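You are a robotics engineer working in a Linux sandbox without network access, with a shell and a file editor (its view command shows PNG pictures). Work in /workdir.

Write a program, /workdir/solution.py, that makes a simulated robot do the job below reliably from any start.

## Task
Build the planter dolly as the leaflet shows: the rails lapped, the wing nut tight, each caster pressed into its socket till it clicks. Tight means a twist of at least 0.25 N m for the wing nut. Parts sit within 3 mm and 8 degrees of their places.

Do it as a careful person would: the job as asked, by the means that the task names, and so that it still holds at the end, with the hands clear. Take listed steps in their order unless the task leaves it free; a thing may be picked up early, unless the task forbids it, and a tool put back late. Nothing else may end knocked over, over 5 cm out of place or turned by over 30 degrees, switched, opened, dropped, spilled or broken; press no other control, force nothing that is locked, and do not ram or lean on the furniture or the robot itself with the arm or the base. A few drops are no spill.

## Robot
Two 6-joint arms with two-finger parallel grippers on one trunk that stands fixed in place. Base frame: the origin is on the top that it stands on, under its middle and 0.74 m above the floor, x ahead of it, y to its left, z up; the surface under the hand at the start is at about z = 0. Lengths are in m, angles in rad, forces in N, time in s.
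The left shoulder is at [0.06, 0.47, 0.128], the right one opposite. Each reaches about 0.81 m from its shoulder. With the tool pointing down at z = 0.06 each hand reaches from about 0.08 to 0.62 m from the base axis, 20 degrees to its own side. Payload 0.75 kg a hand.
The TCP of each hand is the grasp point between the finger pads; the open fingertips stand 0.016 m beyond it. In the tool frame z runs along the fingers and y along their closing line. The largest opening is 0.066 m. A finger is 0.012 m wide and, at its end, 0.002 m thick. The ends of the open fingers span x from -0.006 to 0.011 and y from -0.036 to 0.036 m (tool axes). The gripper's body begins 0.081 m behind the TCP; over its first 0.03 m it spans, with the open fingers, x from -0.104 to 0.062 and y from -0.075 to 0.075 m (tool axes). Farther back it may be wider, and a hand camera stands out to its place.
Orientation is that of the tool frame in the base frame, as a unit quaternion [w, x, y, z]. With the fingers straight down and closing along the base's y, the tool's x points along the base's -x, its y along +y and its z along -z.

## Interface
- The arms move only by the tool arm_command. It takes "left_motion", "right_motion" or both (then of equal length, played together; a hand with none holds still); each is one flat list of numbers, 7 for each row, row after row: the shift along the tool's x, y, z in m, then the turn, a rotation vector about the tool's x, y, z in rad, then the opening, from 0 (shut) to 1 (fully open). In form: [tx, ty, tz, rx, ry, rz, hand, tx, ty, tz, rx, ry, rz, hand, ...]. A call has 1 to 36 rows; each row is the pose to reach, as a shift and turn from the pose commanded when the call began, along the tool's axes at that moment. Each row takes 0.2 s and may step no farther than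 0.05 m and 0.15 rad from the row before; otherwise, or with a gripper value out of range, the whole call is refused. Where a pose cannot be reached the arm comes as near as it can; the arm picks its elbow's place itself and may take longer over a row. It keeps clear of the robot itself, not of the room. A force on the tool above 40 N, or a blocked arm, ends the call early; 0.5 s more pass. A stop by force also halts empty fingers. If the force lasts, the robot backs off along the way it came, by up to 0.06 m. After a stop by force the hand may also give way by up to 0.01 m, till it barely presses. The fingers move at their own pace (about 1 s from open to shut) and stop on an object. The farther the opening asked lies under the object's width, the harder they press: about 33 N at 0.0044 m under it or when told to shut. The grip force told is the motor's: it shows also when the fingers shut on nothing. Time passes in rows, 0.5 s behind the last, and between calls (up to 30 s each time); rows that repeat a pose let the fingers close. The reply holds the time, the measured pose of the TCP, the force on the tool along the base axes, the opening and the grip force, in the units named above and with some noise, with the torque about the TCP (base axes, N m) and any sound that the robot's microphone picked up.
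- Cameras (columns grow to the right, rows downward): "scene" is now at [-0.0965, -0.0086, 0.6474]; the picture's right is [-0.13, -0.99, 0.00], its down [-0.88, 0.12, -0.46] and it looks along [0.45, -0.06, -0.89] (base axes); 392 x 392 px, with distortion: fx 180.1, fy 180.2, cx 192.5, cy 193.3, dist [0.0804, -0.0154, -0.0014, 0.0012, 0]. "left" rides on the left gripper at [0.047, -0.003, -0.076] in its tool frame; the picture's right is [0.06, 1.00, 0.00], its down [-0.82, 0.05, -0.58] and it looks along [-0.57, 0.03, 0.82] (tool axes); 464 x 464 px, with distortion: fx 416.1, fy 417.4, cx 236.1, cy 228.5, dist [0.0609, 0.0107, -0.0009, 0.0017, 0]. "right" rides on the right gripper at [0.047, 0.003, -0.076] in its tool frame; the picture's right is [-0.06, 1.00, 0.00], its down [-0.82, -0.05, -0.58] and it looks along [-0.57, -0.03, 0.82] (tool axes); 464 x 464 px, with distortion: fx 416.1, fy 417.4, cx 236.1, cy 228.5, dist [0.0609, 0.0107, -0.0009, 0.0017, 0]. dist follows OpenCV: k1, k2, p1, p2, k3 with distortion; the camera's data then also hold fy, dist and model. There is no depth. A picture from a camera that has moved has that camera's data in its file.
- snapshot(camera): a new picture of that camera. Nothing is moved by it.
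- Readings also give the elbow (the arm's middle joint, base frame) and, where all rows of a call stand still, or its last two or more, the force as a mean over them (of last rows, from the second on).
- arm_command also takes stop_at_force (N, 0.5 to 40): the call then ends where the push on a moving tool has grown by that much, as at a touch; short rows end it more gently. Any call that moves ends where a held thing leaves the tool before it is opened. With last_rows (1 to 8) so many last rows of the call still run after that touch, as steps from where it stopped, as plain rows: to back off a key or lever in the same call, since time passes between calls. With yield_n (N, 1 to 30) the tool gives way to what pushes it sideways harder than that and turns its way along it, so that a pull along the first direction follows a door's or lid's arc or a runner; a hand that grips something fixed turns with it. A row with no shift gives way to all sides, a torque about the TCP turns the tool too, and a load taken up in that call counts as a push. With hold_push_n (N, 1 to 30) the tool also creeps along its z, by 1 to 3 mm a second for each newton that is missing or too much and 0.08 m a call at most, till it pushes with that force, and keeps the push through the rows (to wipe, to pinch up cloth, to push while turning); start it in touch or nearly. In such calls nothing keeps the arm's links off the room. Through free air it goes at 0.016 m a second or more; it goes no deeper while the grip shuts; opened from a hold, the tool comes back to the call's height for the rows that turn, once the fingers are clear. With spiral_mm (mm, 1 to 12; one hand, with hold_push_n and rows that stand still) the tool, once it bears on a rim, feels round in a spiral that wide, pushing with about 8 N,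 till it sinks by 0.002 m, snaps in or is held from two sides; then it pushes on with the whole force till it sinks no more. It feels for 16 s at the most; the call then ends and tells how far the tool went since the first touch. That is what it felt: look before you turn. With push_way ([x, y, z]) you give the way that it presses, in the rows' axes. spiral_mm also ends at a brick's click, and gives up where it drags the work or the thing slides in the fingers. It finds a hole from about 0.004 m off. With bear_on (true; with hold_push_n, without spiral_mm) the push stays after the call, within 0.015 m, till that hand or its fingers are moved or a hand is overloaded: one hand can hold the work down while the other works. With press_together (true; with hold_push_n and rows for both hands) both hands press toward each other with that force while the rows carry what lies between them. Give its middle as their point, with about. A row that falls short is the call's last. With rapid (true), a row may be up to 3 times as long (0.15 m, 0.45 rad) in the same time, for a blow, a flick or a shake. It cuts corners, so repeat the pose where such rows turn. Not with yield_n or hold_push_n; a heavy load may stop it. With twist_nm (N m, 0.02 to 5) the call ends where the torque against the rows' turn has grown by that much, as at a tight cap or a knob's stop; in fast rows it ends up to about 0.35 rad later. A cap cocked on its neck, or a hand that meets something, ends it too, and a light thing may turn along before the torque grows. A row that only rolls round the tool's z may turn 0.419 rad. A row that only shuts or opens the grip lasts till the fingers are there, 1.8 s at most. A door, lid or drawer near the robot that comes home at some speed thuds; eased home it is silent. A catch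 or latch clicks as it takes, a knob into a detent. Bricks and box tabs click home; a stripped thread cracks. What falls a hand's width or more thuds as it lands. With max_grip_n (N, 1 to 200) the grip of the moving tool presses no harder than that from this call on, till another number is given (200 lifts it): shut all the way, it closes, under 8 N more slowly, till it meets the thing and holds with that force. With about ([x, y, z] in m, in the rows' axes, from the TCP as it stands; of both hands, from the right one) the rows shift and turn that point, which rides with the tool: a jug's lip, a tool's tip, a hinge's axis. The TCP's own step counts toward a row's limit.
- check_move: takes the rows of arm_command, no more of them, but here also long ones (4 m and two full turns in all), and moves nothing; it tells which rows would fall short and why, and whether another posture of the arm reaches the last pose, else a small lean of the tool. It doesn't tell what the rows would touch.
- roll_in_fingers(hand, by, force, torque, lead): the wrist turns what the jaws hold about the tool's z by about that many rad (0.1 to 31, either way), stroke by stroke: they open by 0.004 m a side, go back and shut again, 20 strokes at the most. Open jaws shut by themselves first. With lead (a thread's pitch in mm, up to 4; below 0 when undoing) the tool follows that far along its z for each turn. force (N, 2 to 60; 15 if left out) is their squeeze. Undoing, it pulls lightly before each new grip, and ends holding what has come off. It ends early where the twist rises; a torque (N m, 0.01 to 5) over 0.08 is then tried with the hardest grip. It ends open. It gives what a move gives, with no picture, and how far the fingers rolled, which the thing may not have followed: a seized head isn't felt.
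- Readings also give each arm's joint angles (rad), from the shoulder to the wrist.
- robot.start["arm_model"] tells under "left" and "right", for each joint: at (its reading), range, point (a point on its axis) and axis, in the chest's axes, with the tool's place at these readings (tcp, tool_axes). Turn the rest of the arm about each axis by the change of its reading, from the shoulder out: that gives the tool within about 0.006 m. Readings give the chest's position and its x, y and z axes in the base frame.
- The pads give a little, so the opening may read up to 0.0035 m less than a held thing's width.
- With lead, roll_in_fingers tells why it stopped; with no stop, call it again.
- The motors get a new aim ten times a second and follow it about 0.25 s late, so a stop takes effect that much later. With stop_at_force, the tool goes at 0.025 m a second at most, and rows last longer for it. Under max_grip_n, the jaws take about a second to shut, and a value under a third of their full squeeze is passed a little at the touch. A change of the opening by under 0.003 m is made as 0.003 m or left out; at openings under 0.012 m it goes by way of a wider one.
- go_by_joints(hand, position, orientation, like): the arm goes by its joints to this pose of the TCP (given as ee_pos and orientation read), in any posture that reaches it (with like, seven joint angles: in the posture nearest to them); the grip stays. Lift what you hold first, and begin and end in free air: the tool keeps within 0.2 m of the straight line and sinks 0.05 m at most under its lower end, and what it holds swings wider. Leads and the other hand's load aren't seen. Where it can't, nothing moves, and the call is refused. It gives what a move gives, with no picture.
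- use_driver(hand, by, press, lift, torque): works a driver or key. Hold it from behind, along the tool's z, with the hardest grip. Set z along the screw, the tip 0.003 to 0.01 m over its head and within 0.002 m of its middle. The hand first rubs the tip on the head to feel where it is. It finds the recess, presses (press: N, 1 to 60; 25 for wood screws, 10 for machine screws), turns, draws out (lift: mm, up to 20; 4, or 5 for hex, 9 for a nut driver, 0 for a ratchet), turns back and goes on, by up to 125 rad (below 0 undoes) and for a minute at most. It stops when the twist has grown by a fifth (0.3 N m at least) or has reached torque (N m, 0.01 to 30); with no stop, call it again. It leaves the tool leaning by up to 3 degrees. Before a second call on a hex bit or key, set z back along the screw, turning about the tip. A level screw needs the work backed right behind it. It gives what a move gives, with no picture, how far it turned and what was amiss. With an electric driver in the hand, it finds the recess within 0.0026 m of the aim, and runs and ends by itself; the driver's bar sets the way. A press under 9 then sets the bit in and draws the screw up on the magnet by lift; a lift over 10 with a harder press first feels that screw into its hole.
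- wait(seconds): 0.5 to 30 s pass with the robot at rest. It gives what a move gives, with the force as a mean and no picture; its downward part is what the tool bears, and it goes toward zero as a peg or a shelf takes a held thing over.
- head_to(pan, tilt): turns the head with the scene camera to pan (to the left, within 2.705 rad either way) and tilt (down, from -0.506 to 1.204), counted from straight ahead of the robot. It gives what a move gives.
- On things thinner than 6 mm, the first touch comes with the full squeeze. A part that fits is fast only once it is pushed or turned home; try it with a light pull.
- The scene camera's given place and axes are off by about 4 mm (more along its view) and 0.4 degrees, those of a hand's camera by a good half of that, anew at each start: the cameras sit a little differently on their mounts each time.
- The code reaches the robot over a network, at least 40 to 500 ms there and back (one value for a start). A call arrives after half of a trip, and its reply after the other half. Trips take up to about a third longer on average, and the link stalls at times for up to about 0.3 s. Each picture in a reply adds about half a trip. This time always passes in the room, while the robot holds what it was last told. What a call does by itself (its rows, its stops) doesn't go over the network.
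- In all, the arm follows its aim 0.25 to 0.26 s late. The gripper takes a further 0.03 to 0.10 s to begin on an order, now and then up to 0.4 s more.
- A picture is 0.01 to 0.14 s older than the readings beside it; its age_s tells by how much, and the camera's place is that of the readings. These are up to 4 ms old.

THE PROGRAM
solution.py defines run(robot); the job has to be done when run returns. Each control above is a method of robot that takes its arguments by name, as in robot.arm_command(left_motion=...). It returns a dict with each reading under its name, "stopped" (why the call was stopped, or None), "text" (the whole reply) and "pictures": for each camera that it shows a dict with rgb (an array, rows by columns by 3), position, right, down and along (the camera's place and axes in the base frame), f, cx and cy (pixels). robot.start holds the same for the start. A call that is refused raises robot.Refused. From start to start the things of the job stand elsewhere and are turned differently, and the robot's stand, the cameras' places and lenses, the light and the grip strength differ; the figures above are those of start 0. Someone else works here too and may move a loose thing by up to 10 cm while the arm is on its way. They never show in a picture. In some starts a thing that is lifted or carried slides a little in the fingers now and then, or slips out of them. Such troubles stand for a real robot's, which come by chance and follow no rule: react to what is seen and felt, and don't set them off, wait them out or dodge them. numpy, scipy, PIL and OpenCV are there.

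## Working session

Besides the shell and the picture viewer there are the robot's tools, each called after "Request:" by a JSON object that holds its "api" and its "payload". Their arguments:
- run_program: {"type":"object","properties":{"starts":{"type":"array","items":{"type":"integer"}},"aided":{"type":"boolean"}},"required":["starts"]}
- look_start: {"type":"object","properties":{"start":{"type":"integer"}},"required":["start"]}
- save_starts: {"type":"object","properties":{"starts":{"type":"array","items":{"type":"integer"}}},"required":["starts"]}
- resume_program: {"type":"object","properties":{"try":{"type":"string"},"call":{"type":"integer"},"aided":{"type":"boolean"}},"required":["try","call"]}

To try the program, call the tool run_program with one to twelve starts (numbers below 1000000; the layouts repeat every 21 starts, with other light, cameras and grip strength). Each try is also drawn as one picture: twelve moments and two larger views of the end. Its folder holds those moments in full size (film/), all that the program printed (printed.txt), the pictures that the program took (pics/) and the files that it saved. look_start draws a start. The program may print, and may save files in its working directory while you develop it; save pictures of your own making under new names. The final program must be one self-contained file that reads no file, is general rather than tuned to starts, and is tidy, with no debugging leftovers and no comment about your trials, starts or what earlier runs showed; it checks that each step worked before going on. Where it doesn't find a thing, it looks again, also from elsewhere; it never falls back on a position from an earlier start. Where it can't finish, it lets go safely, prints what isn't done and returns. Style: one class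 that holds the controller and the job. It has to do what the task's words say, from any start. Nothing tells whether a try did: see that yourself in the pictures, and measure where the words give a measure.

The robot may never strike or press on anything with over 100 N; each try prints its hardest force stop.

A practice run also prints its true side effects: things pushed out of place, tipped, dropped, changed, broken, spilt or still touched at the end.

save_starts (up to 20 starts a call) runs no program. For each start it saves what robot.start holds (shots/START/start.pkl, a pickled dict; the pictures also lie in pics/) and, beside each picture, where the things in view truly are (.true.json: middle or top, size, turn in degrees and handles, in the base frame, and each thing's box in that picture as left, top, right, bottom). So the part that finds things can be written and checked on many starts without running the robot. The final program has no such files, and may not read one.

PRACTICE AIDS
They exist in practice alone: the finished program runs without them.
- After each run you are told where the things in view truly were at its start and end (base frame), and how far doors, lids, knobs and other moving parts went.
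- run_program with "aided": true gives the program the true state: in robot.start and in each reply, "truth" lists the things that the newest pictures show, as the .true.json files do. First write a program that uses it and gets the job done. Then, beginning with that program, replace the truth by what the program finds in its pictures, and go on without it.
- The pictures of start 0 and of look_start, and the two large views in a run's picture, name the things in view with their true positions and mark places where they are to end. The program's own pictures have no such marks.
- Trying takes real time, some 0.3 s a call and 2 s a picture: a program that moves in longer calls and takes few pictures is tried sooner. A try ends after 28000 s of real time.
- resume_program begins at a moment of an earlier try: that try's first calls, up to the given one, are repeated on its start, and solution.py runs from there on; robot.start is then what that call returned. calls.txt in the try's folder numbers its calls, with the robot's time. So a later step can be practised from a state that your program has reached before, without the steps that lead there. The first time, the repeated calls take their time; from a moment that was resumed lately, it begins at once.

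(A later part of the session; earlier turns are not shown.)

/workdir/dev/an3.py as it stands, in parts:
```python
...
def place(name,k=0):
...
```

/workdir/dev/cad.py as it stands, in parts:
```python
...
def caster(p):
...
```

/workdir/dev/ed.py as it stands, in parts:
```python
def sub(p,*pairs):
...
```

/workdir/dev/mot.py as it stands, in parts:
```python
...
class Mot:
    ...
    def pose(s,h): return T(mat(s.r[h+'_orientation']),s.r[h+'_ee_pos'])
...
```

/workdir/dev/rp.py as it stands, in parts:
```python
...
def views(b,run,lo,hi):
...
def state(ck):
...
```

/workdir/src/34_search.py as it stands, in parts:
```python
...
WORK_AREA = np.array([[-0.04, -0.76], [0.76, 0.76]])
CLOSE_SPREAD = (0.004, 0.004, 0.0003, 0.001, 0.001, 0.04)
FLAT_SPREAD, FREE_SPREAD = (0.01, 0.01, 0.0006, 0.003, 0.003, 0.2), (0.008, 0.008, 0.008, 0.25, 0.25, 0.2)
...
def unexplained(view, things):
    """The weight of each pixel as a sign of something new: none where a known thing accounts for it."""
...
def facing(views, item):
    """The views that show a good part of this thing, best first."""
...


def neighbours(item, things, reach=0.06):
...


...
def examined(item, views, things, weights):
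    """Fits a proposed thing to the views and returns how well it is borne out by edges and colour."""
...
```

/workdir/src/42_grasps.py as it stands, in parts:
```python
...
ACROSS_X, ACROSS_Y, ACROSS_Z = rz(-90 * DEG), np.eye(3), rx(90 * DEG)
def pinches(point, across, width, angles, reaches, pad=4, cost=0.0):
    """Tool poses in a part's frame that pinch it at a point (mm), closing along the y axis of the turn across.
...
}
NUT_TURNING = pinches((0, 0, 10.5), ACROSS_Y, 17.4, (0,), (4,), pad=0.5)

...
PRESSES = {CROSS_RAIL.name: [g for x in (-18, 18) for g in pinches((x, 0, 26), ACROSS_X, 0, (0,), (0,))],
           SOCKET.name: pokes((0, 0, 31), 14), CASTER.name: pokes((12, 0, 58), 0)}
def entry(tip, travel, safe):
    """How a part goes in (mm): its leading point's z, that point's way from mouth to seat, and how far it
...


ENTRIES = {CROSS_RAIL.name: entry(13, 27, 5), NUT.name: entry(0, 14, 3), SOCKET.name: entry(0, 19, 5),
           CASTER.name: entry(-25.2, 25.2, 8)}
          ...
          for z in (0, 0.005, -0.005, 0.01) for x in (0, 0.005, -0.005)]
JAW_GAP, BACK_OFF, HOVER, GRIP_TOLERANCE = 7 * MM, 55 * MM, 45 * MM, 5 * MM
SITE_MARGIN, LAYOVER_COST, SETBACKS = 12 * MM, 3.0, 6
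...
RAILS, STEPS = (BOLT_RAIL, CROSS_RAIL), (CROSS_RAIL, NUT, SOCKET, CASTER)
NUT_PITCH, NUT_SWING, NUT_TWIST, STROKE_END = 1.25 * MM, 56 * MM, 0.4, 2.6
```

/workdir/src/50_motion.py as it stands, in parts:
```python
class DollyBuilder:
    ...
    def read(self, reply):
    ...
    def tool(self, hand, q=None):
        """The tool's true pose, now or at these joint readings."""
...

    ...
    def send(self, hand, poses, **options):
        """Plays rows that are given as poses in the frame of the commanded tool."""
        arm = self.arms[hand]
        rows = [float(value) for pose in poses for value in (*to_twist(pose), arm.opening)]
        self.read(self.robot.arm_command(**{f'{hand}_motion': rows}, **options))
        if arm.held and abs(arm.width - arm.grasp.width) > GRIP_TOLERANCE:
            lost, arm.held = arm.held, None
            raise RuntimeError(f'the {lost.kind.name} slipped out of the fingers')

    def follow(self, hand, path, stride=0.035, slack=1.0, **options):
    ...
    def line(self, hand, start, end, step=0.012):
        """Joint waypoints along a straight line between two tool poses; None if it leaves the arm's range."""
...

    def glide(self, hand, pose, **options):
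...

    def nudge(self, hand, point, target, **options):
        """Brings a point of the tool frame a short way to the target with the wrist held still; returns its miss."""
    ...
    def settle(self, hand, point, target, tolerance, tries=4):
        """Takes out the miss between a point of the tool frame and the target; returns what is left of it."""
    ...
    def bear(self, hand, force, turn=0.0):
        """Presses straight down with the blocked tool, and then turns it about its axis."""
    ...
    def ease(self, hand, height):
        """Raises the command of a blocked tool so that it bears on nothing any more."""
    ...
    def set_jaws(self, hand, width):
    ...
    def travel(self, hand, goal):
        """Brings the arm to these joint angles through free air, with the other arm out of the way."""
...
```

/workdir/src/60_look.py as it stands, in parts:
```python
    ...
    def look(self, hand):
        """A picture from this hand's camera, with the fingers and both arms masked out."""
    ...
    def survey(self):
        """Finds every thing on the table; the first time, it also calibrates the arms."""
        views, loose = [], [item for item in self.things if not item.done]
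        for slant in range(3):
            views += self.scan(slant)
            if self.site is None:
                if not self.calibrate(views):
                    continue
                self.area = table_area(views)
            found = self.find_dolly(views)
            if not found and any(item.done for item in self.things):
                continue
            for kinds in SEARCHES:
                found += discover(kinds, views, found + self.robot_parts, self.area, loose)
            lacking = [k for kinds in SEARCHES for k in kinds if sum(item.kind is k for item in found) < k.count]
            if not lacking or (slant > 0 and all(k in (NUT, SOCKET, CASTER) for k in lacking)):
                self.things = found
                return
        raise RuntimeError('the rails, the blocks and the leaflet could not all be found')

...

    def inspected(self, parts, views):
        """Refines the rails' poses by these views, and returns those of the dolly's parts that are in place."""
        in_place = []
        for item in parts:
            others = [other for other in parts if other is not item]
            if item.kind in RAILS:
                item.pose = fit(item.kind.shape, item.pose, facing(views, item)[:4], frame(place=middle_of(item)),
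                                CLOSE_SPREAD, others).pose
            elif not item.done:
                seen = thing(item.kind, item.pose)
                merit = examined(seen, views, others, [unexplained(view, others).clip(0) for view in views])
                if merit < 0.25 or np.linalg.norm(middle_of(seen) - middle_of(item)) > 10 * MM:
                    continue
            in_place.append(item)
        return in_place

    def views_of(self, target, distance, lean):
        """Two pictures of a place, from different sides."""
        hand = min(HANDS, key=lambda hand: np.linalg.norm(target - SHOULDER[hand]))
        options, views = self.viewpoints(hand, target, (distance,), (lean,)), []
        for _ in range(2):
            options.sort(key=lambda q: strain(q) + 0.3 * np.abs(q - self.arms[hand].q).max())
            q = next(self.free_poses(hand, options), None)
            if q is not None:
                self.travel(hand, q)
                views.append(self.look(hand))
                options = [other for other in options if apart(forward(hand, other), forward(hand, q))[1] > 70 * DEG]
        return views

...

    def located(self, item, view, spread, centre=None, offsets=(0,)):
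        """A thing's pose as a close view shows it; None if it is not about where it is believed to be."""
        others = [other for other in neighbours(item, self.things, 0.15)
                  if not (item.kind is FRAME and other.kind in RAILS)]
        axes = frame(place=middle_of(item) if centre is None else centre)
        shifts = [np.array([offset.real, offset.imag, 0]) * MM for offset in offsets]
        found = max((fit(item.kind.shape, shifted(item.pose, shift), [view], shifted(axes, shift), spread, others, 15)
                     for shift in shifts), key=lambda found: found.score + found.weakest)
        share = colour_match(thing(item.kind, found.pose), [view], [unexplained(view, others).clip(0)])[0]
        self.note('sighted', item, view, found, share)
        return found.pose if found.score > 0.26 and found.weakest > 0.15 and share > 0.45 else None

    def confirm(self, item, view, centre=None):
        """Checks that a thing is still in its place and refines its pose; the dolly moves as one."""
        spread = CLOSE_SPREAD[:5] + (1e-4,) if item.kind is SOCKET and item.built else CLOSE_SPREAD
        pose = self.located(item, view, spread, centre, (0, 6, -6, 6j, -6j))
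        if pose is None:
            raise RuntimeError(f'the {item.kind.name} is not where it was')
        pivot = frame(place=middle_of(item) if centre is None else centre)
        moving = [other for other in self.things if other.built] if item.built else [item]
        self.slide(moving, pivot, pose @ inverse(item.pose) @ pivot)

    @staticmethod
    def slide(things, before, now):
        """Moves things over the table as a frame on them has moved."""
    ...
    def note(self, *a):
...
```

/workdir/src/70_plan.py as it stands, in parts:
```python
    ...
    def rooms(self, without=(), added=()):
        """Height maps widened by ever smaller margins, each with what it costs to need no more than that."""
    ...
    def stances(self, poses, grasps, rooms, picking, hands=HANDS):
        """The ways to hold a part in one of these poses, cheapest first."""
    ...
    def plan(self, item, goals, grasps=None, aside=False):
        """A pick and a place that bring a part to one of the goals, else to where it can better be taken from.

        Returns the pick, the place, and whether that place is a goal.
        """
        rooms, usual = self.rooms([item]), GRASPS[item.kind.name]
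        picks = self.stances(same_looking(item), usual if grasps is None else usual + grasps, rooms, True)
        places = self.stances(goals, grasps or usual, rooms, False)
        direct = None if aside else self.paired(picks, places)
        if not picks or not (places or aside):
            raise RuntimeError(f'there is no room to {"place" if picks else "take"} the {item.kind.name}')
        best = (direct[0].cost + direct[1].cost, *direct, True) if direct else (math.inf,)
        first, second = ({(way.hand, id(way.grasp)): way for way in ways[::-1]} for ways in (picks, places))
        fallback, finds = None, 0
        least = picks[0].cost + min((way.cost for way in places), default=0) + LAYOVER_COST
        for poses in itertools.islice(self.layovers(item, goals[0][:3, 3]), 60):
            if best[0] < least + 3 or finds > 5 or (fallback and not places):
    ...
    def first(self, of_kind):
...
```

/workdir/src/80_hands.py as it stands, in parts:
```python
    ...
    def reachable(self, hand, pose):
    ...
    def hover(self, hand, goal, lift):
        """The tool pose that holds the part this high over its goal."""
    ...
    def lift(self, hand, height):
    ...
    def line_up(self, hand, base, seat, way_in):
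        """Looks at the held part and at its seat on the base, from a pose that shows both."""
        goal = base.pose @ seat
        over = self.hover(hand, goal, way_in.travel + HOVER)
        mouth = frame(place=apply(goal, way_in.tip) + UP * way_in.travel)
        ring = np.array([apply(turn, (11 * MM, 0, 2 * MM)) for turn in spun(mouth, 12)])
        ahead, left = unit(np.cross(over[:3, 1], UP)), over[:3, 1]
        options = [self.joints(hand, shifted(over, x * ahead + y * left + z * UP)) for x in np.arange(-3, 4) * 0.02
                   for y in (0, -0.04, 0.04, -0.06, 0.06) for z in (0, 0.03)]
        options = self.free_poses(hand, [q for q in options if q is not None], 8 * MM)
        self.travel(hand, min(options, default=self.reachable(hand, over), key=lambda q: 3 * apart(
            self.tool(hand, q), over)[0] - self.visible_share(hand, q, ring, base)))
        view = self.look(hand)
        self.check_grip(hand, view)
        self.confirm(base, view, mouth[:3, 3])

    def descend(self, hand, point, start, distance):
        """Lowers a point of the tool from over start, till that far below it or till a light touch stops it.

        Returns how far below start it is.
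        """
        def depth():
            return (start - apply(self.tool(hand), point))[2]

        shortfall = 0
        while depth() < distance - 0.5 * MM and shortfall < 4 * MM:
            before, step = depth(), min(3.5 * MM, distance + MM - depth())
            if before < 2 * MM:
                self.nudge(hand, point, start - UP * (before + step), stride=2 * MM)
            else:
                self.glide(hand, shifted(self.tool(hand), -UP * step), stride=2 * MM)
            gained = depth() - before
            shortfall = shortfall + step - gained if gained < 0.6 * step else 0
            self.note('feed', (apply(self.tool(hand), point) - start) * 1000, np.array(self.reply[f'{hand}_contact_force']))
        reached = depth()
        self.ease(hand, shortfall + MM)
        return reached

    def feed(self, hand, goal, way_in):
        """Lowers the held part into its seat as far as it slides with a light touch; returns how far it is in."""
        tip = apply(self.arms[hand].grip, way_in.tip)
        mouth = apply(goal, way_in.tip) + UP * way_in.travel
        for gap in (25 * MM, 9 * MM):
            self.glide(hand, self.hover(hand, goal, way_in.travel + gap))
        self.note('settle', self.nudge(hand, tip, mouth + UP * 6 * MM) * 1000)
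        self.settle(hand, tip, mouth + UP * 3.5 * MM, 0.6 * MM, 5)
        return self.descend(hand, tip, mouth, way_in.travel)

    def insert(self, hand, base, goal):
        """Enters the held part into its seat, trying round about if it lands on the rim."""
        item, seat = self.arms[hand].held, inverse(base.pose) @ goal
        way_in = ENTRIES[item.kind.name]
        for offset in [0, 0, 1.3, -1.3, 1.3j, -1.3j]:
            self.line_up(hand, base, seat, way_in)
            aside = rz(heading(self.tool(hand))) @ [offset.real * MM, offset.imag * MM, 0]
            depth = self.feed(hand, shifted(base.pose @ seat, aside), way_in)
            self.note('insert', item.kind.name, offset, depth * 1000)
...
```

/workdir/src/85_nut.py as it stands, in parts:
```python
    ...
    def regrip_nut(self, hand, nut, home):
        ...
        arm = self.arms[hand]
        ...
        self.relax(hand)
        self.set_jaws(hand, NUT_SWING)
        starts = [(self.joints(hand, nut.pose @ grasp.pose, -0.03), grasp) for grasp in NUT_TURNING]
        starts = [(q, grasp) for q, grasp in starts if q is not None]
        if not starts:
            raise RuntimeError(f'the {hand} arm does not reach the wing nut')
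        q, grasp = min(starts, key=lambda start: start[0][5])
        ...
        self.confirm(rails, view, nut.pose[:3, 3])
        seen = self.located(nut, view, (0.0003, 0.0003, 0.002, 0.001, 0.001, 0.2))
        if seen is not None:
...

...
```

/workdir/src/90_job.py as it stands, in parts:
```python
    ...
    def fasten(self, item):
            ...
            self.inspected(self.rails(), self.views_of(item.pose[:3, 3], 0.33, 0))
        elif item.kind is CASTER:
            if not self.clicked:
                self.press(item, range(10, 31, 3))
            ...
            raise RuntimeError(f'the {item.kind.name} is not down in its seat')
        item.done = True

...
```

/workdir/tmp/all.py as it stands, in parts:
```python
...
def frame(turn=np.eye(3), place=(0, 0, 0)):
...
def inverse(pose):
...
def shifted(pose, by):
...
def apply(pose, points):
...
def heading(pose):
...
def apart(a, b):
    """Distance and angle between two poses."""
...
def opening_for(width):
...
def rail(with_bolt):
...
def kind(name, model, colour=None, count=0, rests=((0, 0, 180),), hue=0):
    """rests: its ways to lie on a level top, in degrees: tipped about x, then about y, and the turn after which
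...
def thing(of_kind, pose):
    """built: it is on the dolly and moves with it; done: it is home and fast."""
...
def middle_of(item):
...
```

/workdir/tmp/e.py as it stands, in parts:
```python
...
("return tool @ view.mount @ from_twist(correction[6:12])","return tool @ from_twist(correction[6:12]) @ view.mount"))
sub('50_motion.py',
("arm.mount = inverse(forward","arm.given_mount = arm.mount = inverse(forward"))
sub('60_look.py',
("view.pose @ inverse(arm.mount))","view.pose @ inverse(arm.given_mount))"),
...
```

```bash
cd /workdir; for r in 035_start4 035_start5 035_start6 033_start1; do echo $r; grep stroke runs/$r/detail.txt | tail -9 | awk '{gsub(/[\[\]]/,""); printf "%s z%.1f t%.2f w%.1f | ", $3,$6,$8,$9}'; echo; grep -c stroke runs/$r/detail.txt; done; grep -E "sighted (lapped|wing)" runs/035_start6/detail.txt | cut -c1-120 | tail -24
```

```text
035_start4
2.417 z46.9 t0.04 w16.2 | 2.589 z46.5 t0.19 w16.2 | -0.386 z48.5 t0.20 w16.5 | -0.301 z47.6 t0.10 w16.8 | -0.097 z46.7 t0.00 w16.8 | 0.087 z46.1 t0.21 w16.5 | 0.157 z45.9 t0.33 w16.5 | 0.219 z45.7 t0.41 w16.5 | 0.271 z45.5 t0.53 w16.8 | 
38
035_start5
1.831 z47.4 t0.16 w16.3 | 1.901 z46.5 t0.17 w16.4 | 1.976 z45.4 t0.12 w16.6 | 2.176 z44.2 t0.10 w17.0 | 2.388 z42.9 t0.00 w16.6 | -0.597 z48.0 t0.26 w16.3 | -0.531 z47.9 t0.38 w16.4 | -0.470 z47.9 t0.49 w16.4 | -0.403 z47.9 t0.52 w16.5 | 
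46
035_start6
0.050 z47.1 t0.24 w16.2 | 0.123 z46.8 t0.23 w16.2 | 0.195 z45.6 t0.23 w16.4 | 0.257 z45.3 t0.22 w16.4 | 0.341 z44.5 t0.13 w16.6 | 0.531 z44.0 t0.27 w16.4 | 0.592 z44.0 t0.37 w16.2 | 0.655 z44.0 t0.44 w16.2 | 0.725 z43.9 t0.53 w16.2 | 
56
033_start1
2.427 z47.3 t0.05 w16.3 | 2.602 z46.8 t0.04 w16.3 | -0.365 z48.7 t0.03 w16.3 | -0.176 z47.9 t0.16 w16.5 | -0.099 z46.7 t0.11 w16.6 | 0.105 z45.5 t0.02 w16.8 | 0.296 z44.0 t0.11 w16.4 | 0.481 z43.8 t0.49 w16.6 | 0.545 z43.7 t0.52 w16.6 | 
34
#263 sighted lapped rails score 0.52/0.42 seen 329 0.994 [[ 1.  -0.6 -0. ] mm [ 0.  -0.   0.6] deg]
#263 sighted wing nut score 0.38/0.30 seen 182 0.997 [[-0.7  0.2  1.4] mm [-0.  -0.   0.1] deg]
#271 sighted lapped rails score 0.67/0.59 seen 332 0.998 [[ 0.3  0.1 -0. ] mm [ 0.  -0.  -0.2] deg]
#271 sighted wing nut score 0.39/0.28 seen 178 0.997 [[0.1 0.1 0.8] mm [-0.   0.  -0.5] deg]
#278 sighted lapped rails score 0.69/0.64 seen 350 0.998 [[-0.6  0.3  0.1] mm [ 0.  -0.   0.1] deg]
#278 sighted wing nut score 0.41/0.34 seen 175 0.997 [[ 0.2 -0.1  0.4] mm [-0.   0.   0.6] deg]
#285 sighted lapped rails score 0.67/0.61 seen 351 0.993 [[-1.4  0.3  0. ] mm [ 0. -0.  0.] deg]
#285 sighted wing nut score 0.41/0.35 seen 174 0.997 [[ 0.1  0.1 -0.1] mm [-0.   0.  -0.6] deg]
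#291 sighted lapped rails score 0.70/0.64 seen 349 0.992 [[ 1.  -0.1 -0. ] mm [ 0. -0.  0.] deg]
#291 sighted wing nut score 0.39/0.33 seen 173 0.997 [[0.1 0.  0. ] mm [-0.   0.  -0.1] deg]
#299 sighted lapped rails score 0.70/0.64 seen 352 0.996 [[-0.8  0.3  0.1] mm [ 0.  -0.   0.3] deg]
#299 sighted wing nut score 0.44/0.39 seen 172 0.996 [[ 0.2 -0.   0.2] mm [-0.   0.   0.8] deg]
#306 sighted lapped rails score 0.68/0.63 seen 347 0.997 [[-0.2  0.2  0.1] mm [ 0.  -0.  -0.3] deg]
#306 sighted wing nut score 0.42/0.36 seen 173 0.981 [[0.  0.1 0. ] mm [-0.   0.  -0.9] deg]
#312 sighted lapped rails score 0.67/0.60 seen 352 0.997 [[-0.5 -0.1 -0. ] mm [ 0.  -0.  -0.1] deg]
#312 sighted wing nut score 0.41/0.35 seen 173 0.986 [[ 0.1  0.  -0.3] mm [-0.  0.  0.] deg]
#320 sighted lapped rails score 0.61/0.51 seen 332 0.997 [[-0.3 -0.  -0.1] mm [ 0.  0. -0.] deg]
#320 sighted wing nut score 0.40/0.34 seen 174 0.982 [[ 0.1  0.  -0.3] mm [-0.  -0.  -0.2] deg]
#329 sighted lapped rails score 0.61/0.52 seen 349 0.996 [[-0.3 -0.2 -0. ] mm [-0. -0. -0.] deg]
#329 sighted wing nut score 0.41/0.34 seen 169 0.985 [[ 0.  -0.  -0.3] mm [-0.  -0.   0.3] deg]
#351 sighted lapped rails score 0.59/0.47 seen 326 0.997 [[-0.3  0.  -0.1] mm [ 0.  -0.   0.1] deg]
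#351 sighted wing nut score 0.41/0.37 seen 174 0.993 [[ 0.1 -0.1 -0.1] mm [-0.  -0.   1.1] deg]
#374 sighted lapped rails score 0.55/0.44 seen 339 0.998 [[-0.  0.  0.] mm [ 0.   0.  -0.1] deg]
#374 sighted wing nut score 0.43/0.42 seen 177 0.997 [[-0.1 -0.1  1. ] mm [ 0.  -0.  -0.2] deg]
```

```bash
cd /workdir; python3 - <<'E'
import sys;sys.path.insert(0,'dev')
from ed import sub
def between(f,a,b):
    s=open('src/'+f).read();i=s.index(a);return s[i:s.index(b,i)] if b else s[i:]
sub('42_grasps.py',("NUT_TURNING = pinches((0, 0, 10.5), ACROSS_Y, 17.4, (0,), (4,), pad=0.5)","NUT_TURNING = pinches((0, 0, 10.5), rz(-19 * DEG), 17.6, (0,), (4,), pad=0.5)"),
("entry(13, 27, 5)","entry(13, 27, 19)"),("entry(0, 19, 5)","entry(0, 19, 6)"),
("JAW_GAP, BACK_OFF","TOUCH_FORCE, SEAT_TOLERANCE = 7, 3.5 * MM\nRETRIES = [(0, 0, 0)] * 3 + [(1, 0, 1), (-1, 0, -1), (0, 1, 0), (0, -1, 0), (0, 0, 0)]\nJAW_GAP, BACK_OFF"))
sub('34_search.py',("CLOSE_SPREAD = (0.004, 0.004, 0.0003, 0.001, 0.001, 0.04)","CLOSE_SPREAD, SEATED_SPREAD = (0.004, 0.004, 0.0005, 0.001, 0.001, 0.04), (0.004, 0.004, 0.004, 0.02, 0.02, 0.2)"))
sub('50_motion.py',("            lost, arm.held = arm.held, None\n","            lost, arm.held = arm.held, None\n            lost.pose = lost.pose if lost.built else self.tool(hand) @ arm.grip\n"))
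sub('70_plan.py',("""        direct = None if aside""","""        if item.kind in (SOCKET, CASTER):
            places = [way for way in places if (way.pose @ way.grasp.pose @ self.arms[way.hand].mount)[2, 2] < -0.6]
        direct = None if aside"""))
sub('60_look.py',(between('60_look.py','    def inspected(','    def views_of('),'''    def inspected(self, parts, views):
        """Refines the rails' poses by these views, and returns those of the dolly's parts that are in place."""
        in_place = []
        for item in parts:
            others = [other for other in parts if other is not item]
            if not item.done and item.kind is not BOLT_RAIL:
                seen = thing(item.kind, item.pose)
                merit = examined(seen, views, others, [unexplained(view, others).clip(0) for view in views])
                if merit < 0.25 or np.linalg.norm(middle_of(seen) - middle_of(item)) > 8 * MM:
                    continue
            if item.kind in RAILS:
                found = fit(item.kind.shape, item.pose, facing(views, item)[:4], frame(place=middle_of(item)),
                            CLOSE_SPREAD, others)
                riders = [other for other in others if other.kind in (SOCKET, CASTER)
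                          and abs((inverse(item.pose) @ other.pose)[1, 3]) < 0.02]
                self.slide([item, *riders], item.pose, found.pose)
            in_place.append(item)
        return in_place

'''),
("""                self.things = found
""","""                for rail in (item for item in found if item.kind is BOLT_RAIL):
                    rail.built |= any(old.kind is BOLT_RAIL and old.built and apart(old.pose, rail.pose)[0] < 0.015
                                      for old in self.things)
                self.things = found
"""),
('''        """Checks that a thing is still in its place and refines its pose; the dolly moves as one."""''','''        """Checks that a thing is still in its place, and returns its pose as seen; the dolly moves as one."""'''),
("pose @ inverse(item.pose) @ pivot)\n","pose @ inverse(item.pose) @ pivot)\n        return pose\n"))
sub('80_hands.py',
('''"""Looks at the held part and at its seat on the base, from a pose that shows both."""''','''"""Looks at the held part and at its seat on the base, from a pose that shows both; returns the seat's pose."""'''),
("        self.confirm(base, view, mouth[:3, 3])\n","        seen = self.confirm(base, view, mouth[:3, 3])\n        return shifted(base.pose @ seat, UP * (apply(seen @ inverse(base.pose), mouth[:3, 3]) - mouth[:3, 3]))\n"),
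(between('80_hands.py','    def descend(',None),'''    def descend(self, hand, point, start, distance):
        """Lowers a point of the tool from over start, till that far below it or till a light touch stops it.

        Round about start it hardly sinks while it is off the line. Returns how far below start it has got.
        """
        offset, lead = apply(self.tool(hand), point) - start, 0
        while -offset[2] < distance - 0.5 * MM and lead < 14 * MM:
            depth = -offset[2]
            astray = abs(depth) < 3 * MM and distance > 0 and np.linalg.norm(offset[:2]) > 0.8 * MM
            step = 0.7 * MM if astray else min(3 * MM, distance + MM - depth)
            if depth < 4 * MM:
                offset = self.nudge(hand, point, start - UP * (depth + step), stride=2 * MM, slack=CREEP)
                offset[2] -= depth + step
            else:
                self.glide(hand, shifted(self.tool(hand), -UP * step), stride=2 * MM)
                offset = apply(self.tool(hand), point) - start
            short = depth + step + offset[2]
            lead = max(lead + short, 0) if short > 0.3 * step else 0
            self.note('feed', offset * 1000, np.array(self.reply[f'{hand}_contact_force']), lead * 1000)
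            if short > 0.5 * step and lead > 2.5 * MM and self.reply[f'{hand}_contact_force'][2] > TOUCH_FORCE:
                break
        self.ease(hand, min(lead, 7 * MM) + MM)
        return -offset[2]

    def feed(self, hand, goal, way_in):
        """Lowers the held part into its seat as far as it slides with a light touch; returns how far it is in."""
        tip = apply(self.arms[hand].grip, way_in.tip)
        mouth = apply(goal, way_in.tip) + UP * way_in.travel
        for gap in (25 * MM, 10 * MM):
            self.glide(hand, self.hover(hand, goal, way_in.travel + gap))
        self.nudge(hand, tip, mouth + UP * 7 * MM)
        self.settle(hand, tip, mouth + UP * 4 * MM, 0.7 * MM, 4)
        return self.descend(hand, tip, mouth, way_in.travel)

    def insert(self, hand, base, goal):
        """Enters the held part into its seat, looking anew and trying round about if it lands on the rim."""
        item, seat = self.arms[hand].held, inverse(base.pose) @ goal
        way_in = ENTRIES[item.kind.name]
        for x, y, turn in RETRIES:
            goal = self.line_up(hand, base, seat, way_in) @ frame(rz(turn * DEG))
            depth = self.feed(hand, shifted(goal, rz(heading(self.tool(hand))) @ [x * MM, y * MM, 0]), way_in)
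            self.note('insert', item.kind.name, x, y, depth * 1000, (goal - base.pose @ seat)[2, 3] * 1000)
            if depth > way_in.safe:
                item.built, item.pose = True, base.pose @ seat
                return depth
        raise RuntimeError(f'the {item.kind.name} does not go in')

    def press(self, item):
        """Presses a part with the fingertips, harder and harder; True once it is down, or has clicked if it is a caster."""
        ways = self.stances([shifted(item.pose, UP * 16 * MM)], PRESSES[item.kind.name], self.rooms([item]), True)
        if not ways:
            raise RuntimeError(f'there is no room to press the {item.kind.name}')
        hand, grasp, arm = ways[0].hand, ways[0].grasp, self.arms[ways[0].hand]
        self.mishaps[hand, id(grasp)] += 1
        aim = item.pose @ grasp.pose
        arm.opening = opening_for(40 * MM)
        self.travel(hand, self.reachable(hand, shifted(aim, UP * HOVER)))
        top = apply(aim, grasp.spot)
        seen = self.located(item, self.look(hand), SEATED_SPREAD, top, (0, 6, -6, 6j, -6j))
        if seen is None:
            raise RuntimeError(f'the {item.kind.name} is not in its seat')
        aside = (apply(seen @ grasp.pose, grasp.spot) - top) * [1, 1, 0]
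        top, arm.opening = top + aside, opening_for(grasp.width)
        self.glide(hand, shifted(aim, aside + UP * 22 * MM))
        self.settle(hand, grasp.spot, top + UP * 17 * MM, 1.2 * MM, 3)
        self.descend(hand, grasp.spot, top, 0)
        for force in range(10, 32, 3) if item.kind is CASTER else range(7, 20, 3):
            self.bear(hand, force)
            height = (apply(self.tool(hand), grasp.spot) - top)[2]
            home = self.clicked if item.kind is CASTER else abs(height) < SEAT_TOLERANCE
            self.note('press', force, (apply(self.tool(hand), grasp.spot) - top) * 1000, np.array(self.reply[f'{hand}_contact_force']), self.clicked, bool(self.reply['stopped']))
            if home or self.reply['stopped'] or height < -2 * SEAT_TOLERANCE:
                break
        self.lift(hand, HOVER)
        self.mishaps[hand, id(grasp)] -= home
        return home

'''))
sub('42_grasps.py',("TOUCH_FORCE, SEAT_TOLERANCE = 7, 3.5 * MM\n","TOUCH_FORCE, SEAT_TOLERANCE, CREEP = 7, 3.5 * MM, np.array([0.85, 1, 0.85, 1, 1, 1])\n"))
sub('90_job.py',(between('90_job.py',"        elif item.kind is CASTER:\n            if not self.clicked","        item.done = True"),'''        elif not (item.kind is CASTER and self.clicked) and not self.press(item):
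            item.built = item.kind is CASTER
            raise RuntimeError(f'the {item.kind.name} is not home in its seat')
'''))
sub('85_nut.py',("""        self.set_jaws(hand, NUT_SWING)
""","""        self.set_jaws(hand, NUT_SWING)
        sunk = (nut.pose @ arm.grasp.pose - self.tool(hand))[2, 3]
        if sunk > 2 * MM:
            self.glide(hand, shifted(self.tool(hand), UP * sunk))
"""),("(0.0003, 0.0003, 0.002, 0.001, 0.001, 0.2))","(0.0003, 0.0003, 0.002, 0.001, 0.001, 0.2), turns=(0, 0.25, 0.5))"))
sub('60_look.py',(between('60_look.py','    def located(','        share = colour_match'),'''    def located(self, item, view, spread, centre=None, turns=(0,)):
        """A thing's pose as a close view shows it; None if it is not about where it is believed to be."""
        others = [other for other in neighbours(item, self.things, 0.15)
                  if not (item.kind is FRAME and other.kind in RAILS)]
        axes = frame(place=middle_of(item) if centre is None else centre)
        shifts = 1.5 * spread[0] * np.array([(0, 0, 0), (1, 0, 0), (-1, 0, 0), (0, 1, 0), (0, -1, 0)])
        found = max((fit(item.kind.shape, shifted(item.pose, shift) @ frame(rz(turn)), [view], shifted(axes, shift),
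                         spread, others, 15) for shift in shifts for turn in turns),
                    key=lambda found: found.score + found.weakest)
'''),("view, spread, centre, (0, 6, -6, 6j, -6j))","view, spread, centre)"))
sub('80_hands.py',("SEATED_SPREAD, top, (0, 6, -6, 6j, -6j))","SEATED_SPREAD, top, (0, 0.4, -0.4) if item.kind is CASTER else (0,))"))
E
cat dev/b12.py; cd dev; cat > e13.py <<'E'
from rp import *
for ck,lo,hi in(('ck168',178,227),('ck227',238,287)):
    b=state(f'035_start7/{ck}.pkl');b.clicked=False
    for h in HANDS: b.arms[h].given_mount=b.arms[h].mount
    V=views(b,'035_start7',lo,hi)
    for loose in(0,1):
        c=state(f'035_start7/{ck}.pkl');c.scan=lambda s:V if s==0 else []
        if loose: c.first(CROSS_RAIL).built=False
        c.survey();print([(i.kind.name,i.built,(i.pose[:3,3]*1000).round(1),round(heading(i.pose)/DEG,1),i.pose[2,:2].round(3)) for i in c.things if i.kind in RAILS or i.kind is NUT])
E
python3 e13.py
```

```text
from b11 import *
def fake(b):
    L=b.log=[]
    def pick(item,way):
        a=b.arms[way.hand];a.held=item;a.grasp=way.grasp;item.pose=way.pose;L.append('%s%s(%.0f)'%(item.kind.name[:3],way.hand[0].upper(),way.cost))
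    def put(hand,goal): b.arms[hand].held.pose=goal;b.arms[hand].held=None;L.append('v ')
    def insert(hand,base,goal):
        it=b.arms[hand].held;it.built=True;it.pose=goal;L.append('. ');return 0.004
    def let_go(hand,height=0): b.arms[hand].held=None
    def fasten(item):
        if item.kind is NUT:
            item.pose[2,3]=RAIL_TOP
            for a in b.arms.values(): a.held=None
        elif not b.stances([shifted(item.pose, UP * 16 * MM)], PRESSES[item.kind.name], b.rooms([item]), True): L.append('NOPRESS ')
        item.done=True
    b.pick=pick;b.put_down=put;b.insert=insert;b.let_go=let_go;b.fasten=fasten
if __name__=='__main__':
    ims=[]
    for s in map(int,sys.argv[1:]):
        b=world(s);fake(b);t=time.time()
        try:
            while b.advance(): pass
        except RuntimeError as e: b.log.append('FAIL '+str(e))
        print(s,round(time.time()-t),''.join(b.log),flush=True)
[('cross rail', False, array([211.7, -65.6,  14.6]), 13.8, array([0.03, 0.03])), ('bolt rail', True, array([210.6, -65.7,  -1. ]), 104.5, array([-0.,  0.]))]
[('cross rail', False, array([211.7, -65.6,  14.6]), 13.8, array([0.03, 0.03])), ('bolt rail', True, array([210.6, -65.7,  -1. ]), 104.5, array([-0.,  0.]))]
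[('cross rail', False, array([203.3, -62. ,   9.1]), 13.4, array([0.02, 0.15])), ('bolt rail', True, array([210.9, -66. ,  -0.2]), 104.4, array([0., 0.]))]
[('cross rail', False, array([203.3, -62. ,   9.1]), 13.4, array([0.02, 0.15])), ('bolt rail', True, array([210.9, -66. ,  -0.2]), 104.4, array([0., 0.]))]
```

```bash
cd /workdir; ls; wc -l src/*.py; ls dev; cat dev/devrun.py; cat dev/hook.py
```

```text
dev
mont.py
pics
runs
shots
solution.py
src
start0
tmp
  157 src/10_geometry.py
  151 src/20_shapes.py
   78 src/22_kinds.py
  154 src/30_vision.py
   87 src/32_specks.py
  166 src/34_search.py
   20 src/40_helpers.py
  103 src/42_grasps.py
  200 src/50_motion.py
  211 src/60_look.py
  135 src/70_plan.py
  181 src/80_hands.py
   69 src/85_nut.py
  153 src/90_job.py
 1865 total
__pycache__
an1.py
an10.py
an2.py
an3.py
an4.py
an5.py
an6.py
an7.py
an8.py
an9.py
b1.py
b10.py
b11.py
b12.py
b13.py
b2.py
b3.py
b4.py
b5.py
b6.py
b7.py
b8.py
b9.py
c1.py
c2.py
c3.py
c4.py
c5.py
c6.py
c7.py
c8.py
cad.py
d1.py
d2.py
d3.py
d4.py
d5.py
d6.py
d7.py
d8.py
d9.py
devrun.py
e1.py
e10.py
e11.py
e12.py
e13.py
e2.py
e3.py
e4.py
e5.py
e6.py
e7.py
e8.py
e9.py
ed.py
hook.py
kin.py
m.py
mot.py
pfit.py
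plot.py
rp.py
sheet.py
truth.py
vis.py
"""dev harness: checkpoints, overlays, logging"""
import sys,time,pickle,os,io,traceback
sys.path.insert(0,'/workdir/dev')
import hook
G=hook.load();globals().update(G)
np.set_printoptions(precision=2,suppress=True,linewidth=200)
def registry():
    R={}
    for n,v in G.items():
        if isinstance(v,Record) and hasattr(v,'shape'): R['k:'+v.name]=v
        if isinstance(v,list) and v and isinstance(v[0],Record) and hasattr(v[0],'spot'):
            for i,g in enumerate(v): R[f'{n}:{i}']=g
    for n,l in GRASPS.items():
        for i,g in enumerate(l): R[f'g:{n}:{i}']=g
    return R
REG=registry();IDS={id(v):k for k,v in REG.items() if k.startswith('k:')}
class P(pickle.Pickler):
    def persistent_id(s,o): return IDS.get(id(o))
class U(pickle.Unpickler):
    def persistent_load(s,k): return REG[k]
def dump(o,f): P(open(f,'wb')).dump(o)
def undump(f): return U(open(f,'rb')).load()
class Proxy:
    def __init__(s,robot,n=0): s.r=robot;s.n=n;s.start=robot.start;s.Refused=robot.Refused;s.log=open('replies.txt','w');s.truth=None
    def __getattr__(s,name):
        f=getattr(s.r,name)
        def call(**k):
            s.n+=1
            r=f(**k)
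            if r.get('truth'): s.truth=r['truth']
            opt={a:b for a,b in k.items() if 'motion' not in a}
            rows=[len(b)//7 for a,b in k.items() if 'motion' in a]
            if name!='snapshot': s.log.write(f'#{s.n} {name} {rows} {opt}\n{r.get("text")}\n');s.log.flush()
            return r
        return call
def fmt(x):
    if isinstance(x,np.ndarray) and x.shape==(6,): return '[%s mm %s deg]'%((x[:3]*1000).round(1),(x[3:]/DEG).round(1))
    if isinstance(x,float): return '%.3f'%x
    return str(x)
def overlay(view,pairs,scale=2):
    im=cv2.resize(view.rgb,None,fx=scale,fy=scale,interpolation=cv2.INTER_CUBIC)
    for model,pose,col in pairs:
        for p in edge_samples(model,pose,view,(),6).pixels: cv2.circle(im,tuple(int(round(v)) for v in (p+.5)*scale-.5),1,col,-1)
    return im
class Dev(DollyBuilder):
    def say(s,*a):
        line=' '.join([f'#{s.robot.n}',*[fmt(x) for x in a]]);open('detail.txt','a').write(line+'\n')
        if a[0] not in s.quiet: print(line,flush=True)
    quiet=('settle','feed','sighted','held','shut','down','stroke')
    def note(s,what,*a):
        if what in('sighted','held'):
            item,view,found,extra=a
            before=item.pose if what=='sighted' else view.tool@s.arms[view.hand].grip
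            d=np.r_[apply(found.pose,item.kind.shape.middle)-apply(before,item.kind.shape.middle),to_twist(found.pose@inverse(before))[3:]]
            s.say(what,item.kind.name,'score %.2f/%.2f seen %.0f'%(found.score,found.weakest,found.seen),extra,*([d] if what=='sighted' else []))
            name=f'v{s.robot.n:03d}_{what}'
            cv2.imwrite(name+'.jpg',overlay(view,[(item.kind.shape,before,(255,0,0)),(item.kind.shape,found.pose,(0,255,0))])[:,:,::-1])
            dump((hook.slim(view),item.kind,before,found.pose,[thing(o.kind,o.pose) for o in s.things if o is not item],s.arms[view.hand].width),name+'.pkl')
        else: s.say(what,*a)
    def ck(s,label=''):
        dump({k:v for k,v in vars(s).items() if k!='robot'},f'ck{s.robot.n}.pkl');s.say('CK',label,'t=%.0f'%s.reply['time_s'])
    def status(s,hand,label=''):
        r=s.reply;s.say(label,(s.tool(hand)[:3,3]*1000).round(1),'F',np.array(r[hand+'_contact_force']),'M',np.array(r[hand+'_moment']),'w %.1f'%(r[hand+'_width']*1000),r['stopped'] or '')
    def shot(s,hand,name=None):
        v=s.look(hand);cv2.imwrite(name or f'v{s.robot.n:03d}_shot.jpg',cv2.resize(v.rgb,None,fx=2,fy=2,interpolation=cv2.INTER_CUBIC)[:,:,::-1]);return v
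def begin(robot,ck=None):
    if ck is None: return Dev(Proxy(robot))
    b=Dev.__new__(Dev);vars(b).update(undump('/workdir/runs/'+ck));b.robot=Proxy(robot,int(ck.split('/ck')[1][:-4]));b.mishaps=Counter();[vars(a).setdefault('tints',[]) for a in b.arms.values()];vars(b).setdefault('clicked',False);return b
def full(robot,ck=None):
    b=begin(robot,ck);adv=lambda:DollyBuilder.advance(b);sur=lambda:DollyBuilder.survey(b)
    def advance():
        r=adv();b.ck();return r
    def survey():
        if ck and not b.robot.__dict__.get('once'): b.robot.once=1;return
        try: sur()
        finally: b.say('survey',[(i.kind.name[:3],(middle_of(i)*1000).round().astype(int).tolist()) for i in b.things])
        b.ck()
    G['SETBACKS']=3;Dev.advance=lambda s:advance();Dev.survey=lambda s:survey()
    b.quiet=Dev.quiet+('CK','press','survey','insert')
    b.build();b.say('END t=%.0f cpu=%.0f'%(b.reply['time_s'],time.process_time()))
    return b
def rearm(b,run):
    a=undump(f'/workdir/runs/{run}/arms.pkl')
    for h in HANDS:
        for k in('given_mount','mount','correction','base'): setattr(b.arms[h],k,getattr(a[h],k))
import glob,pickle,time,os
def load(extra=''):
    g={}
    src=''.join(open(f).read() for f in sorted(glob.glob('/workdir/src/*.py')))
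    open('/workdir/tmp/all.py','w').write(src)
    exec(compile(src,'/workdir/tmp/all.py','exec'),g);return g
def slim(v):
    from types import SimpleNamespace as R
    return R(**{k:x for k,x in vars(v).items() if k in('rgb','f','centre','pinhole','pose','free','hand','mount','q','tool')})
```

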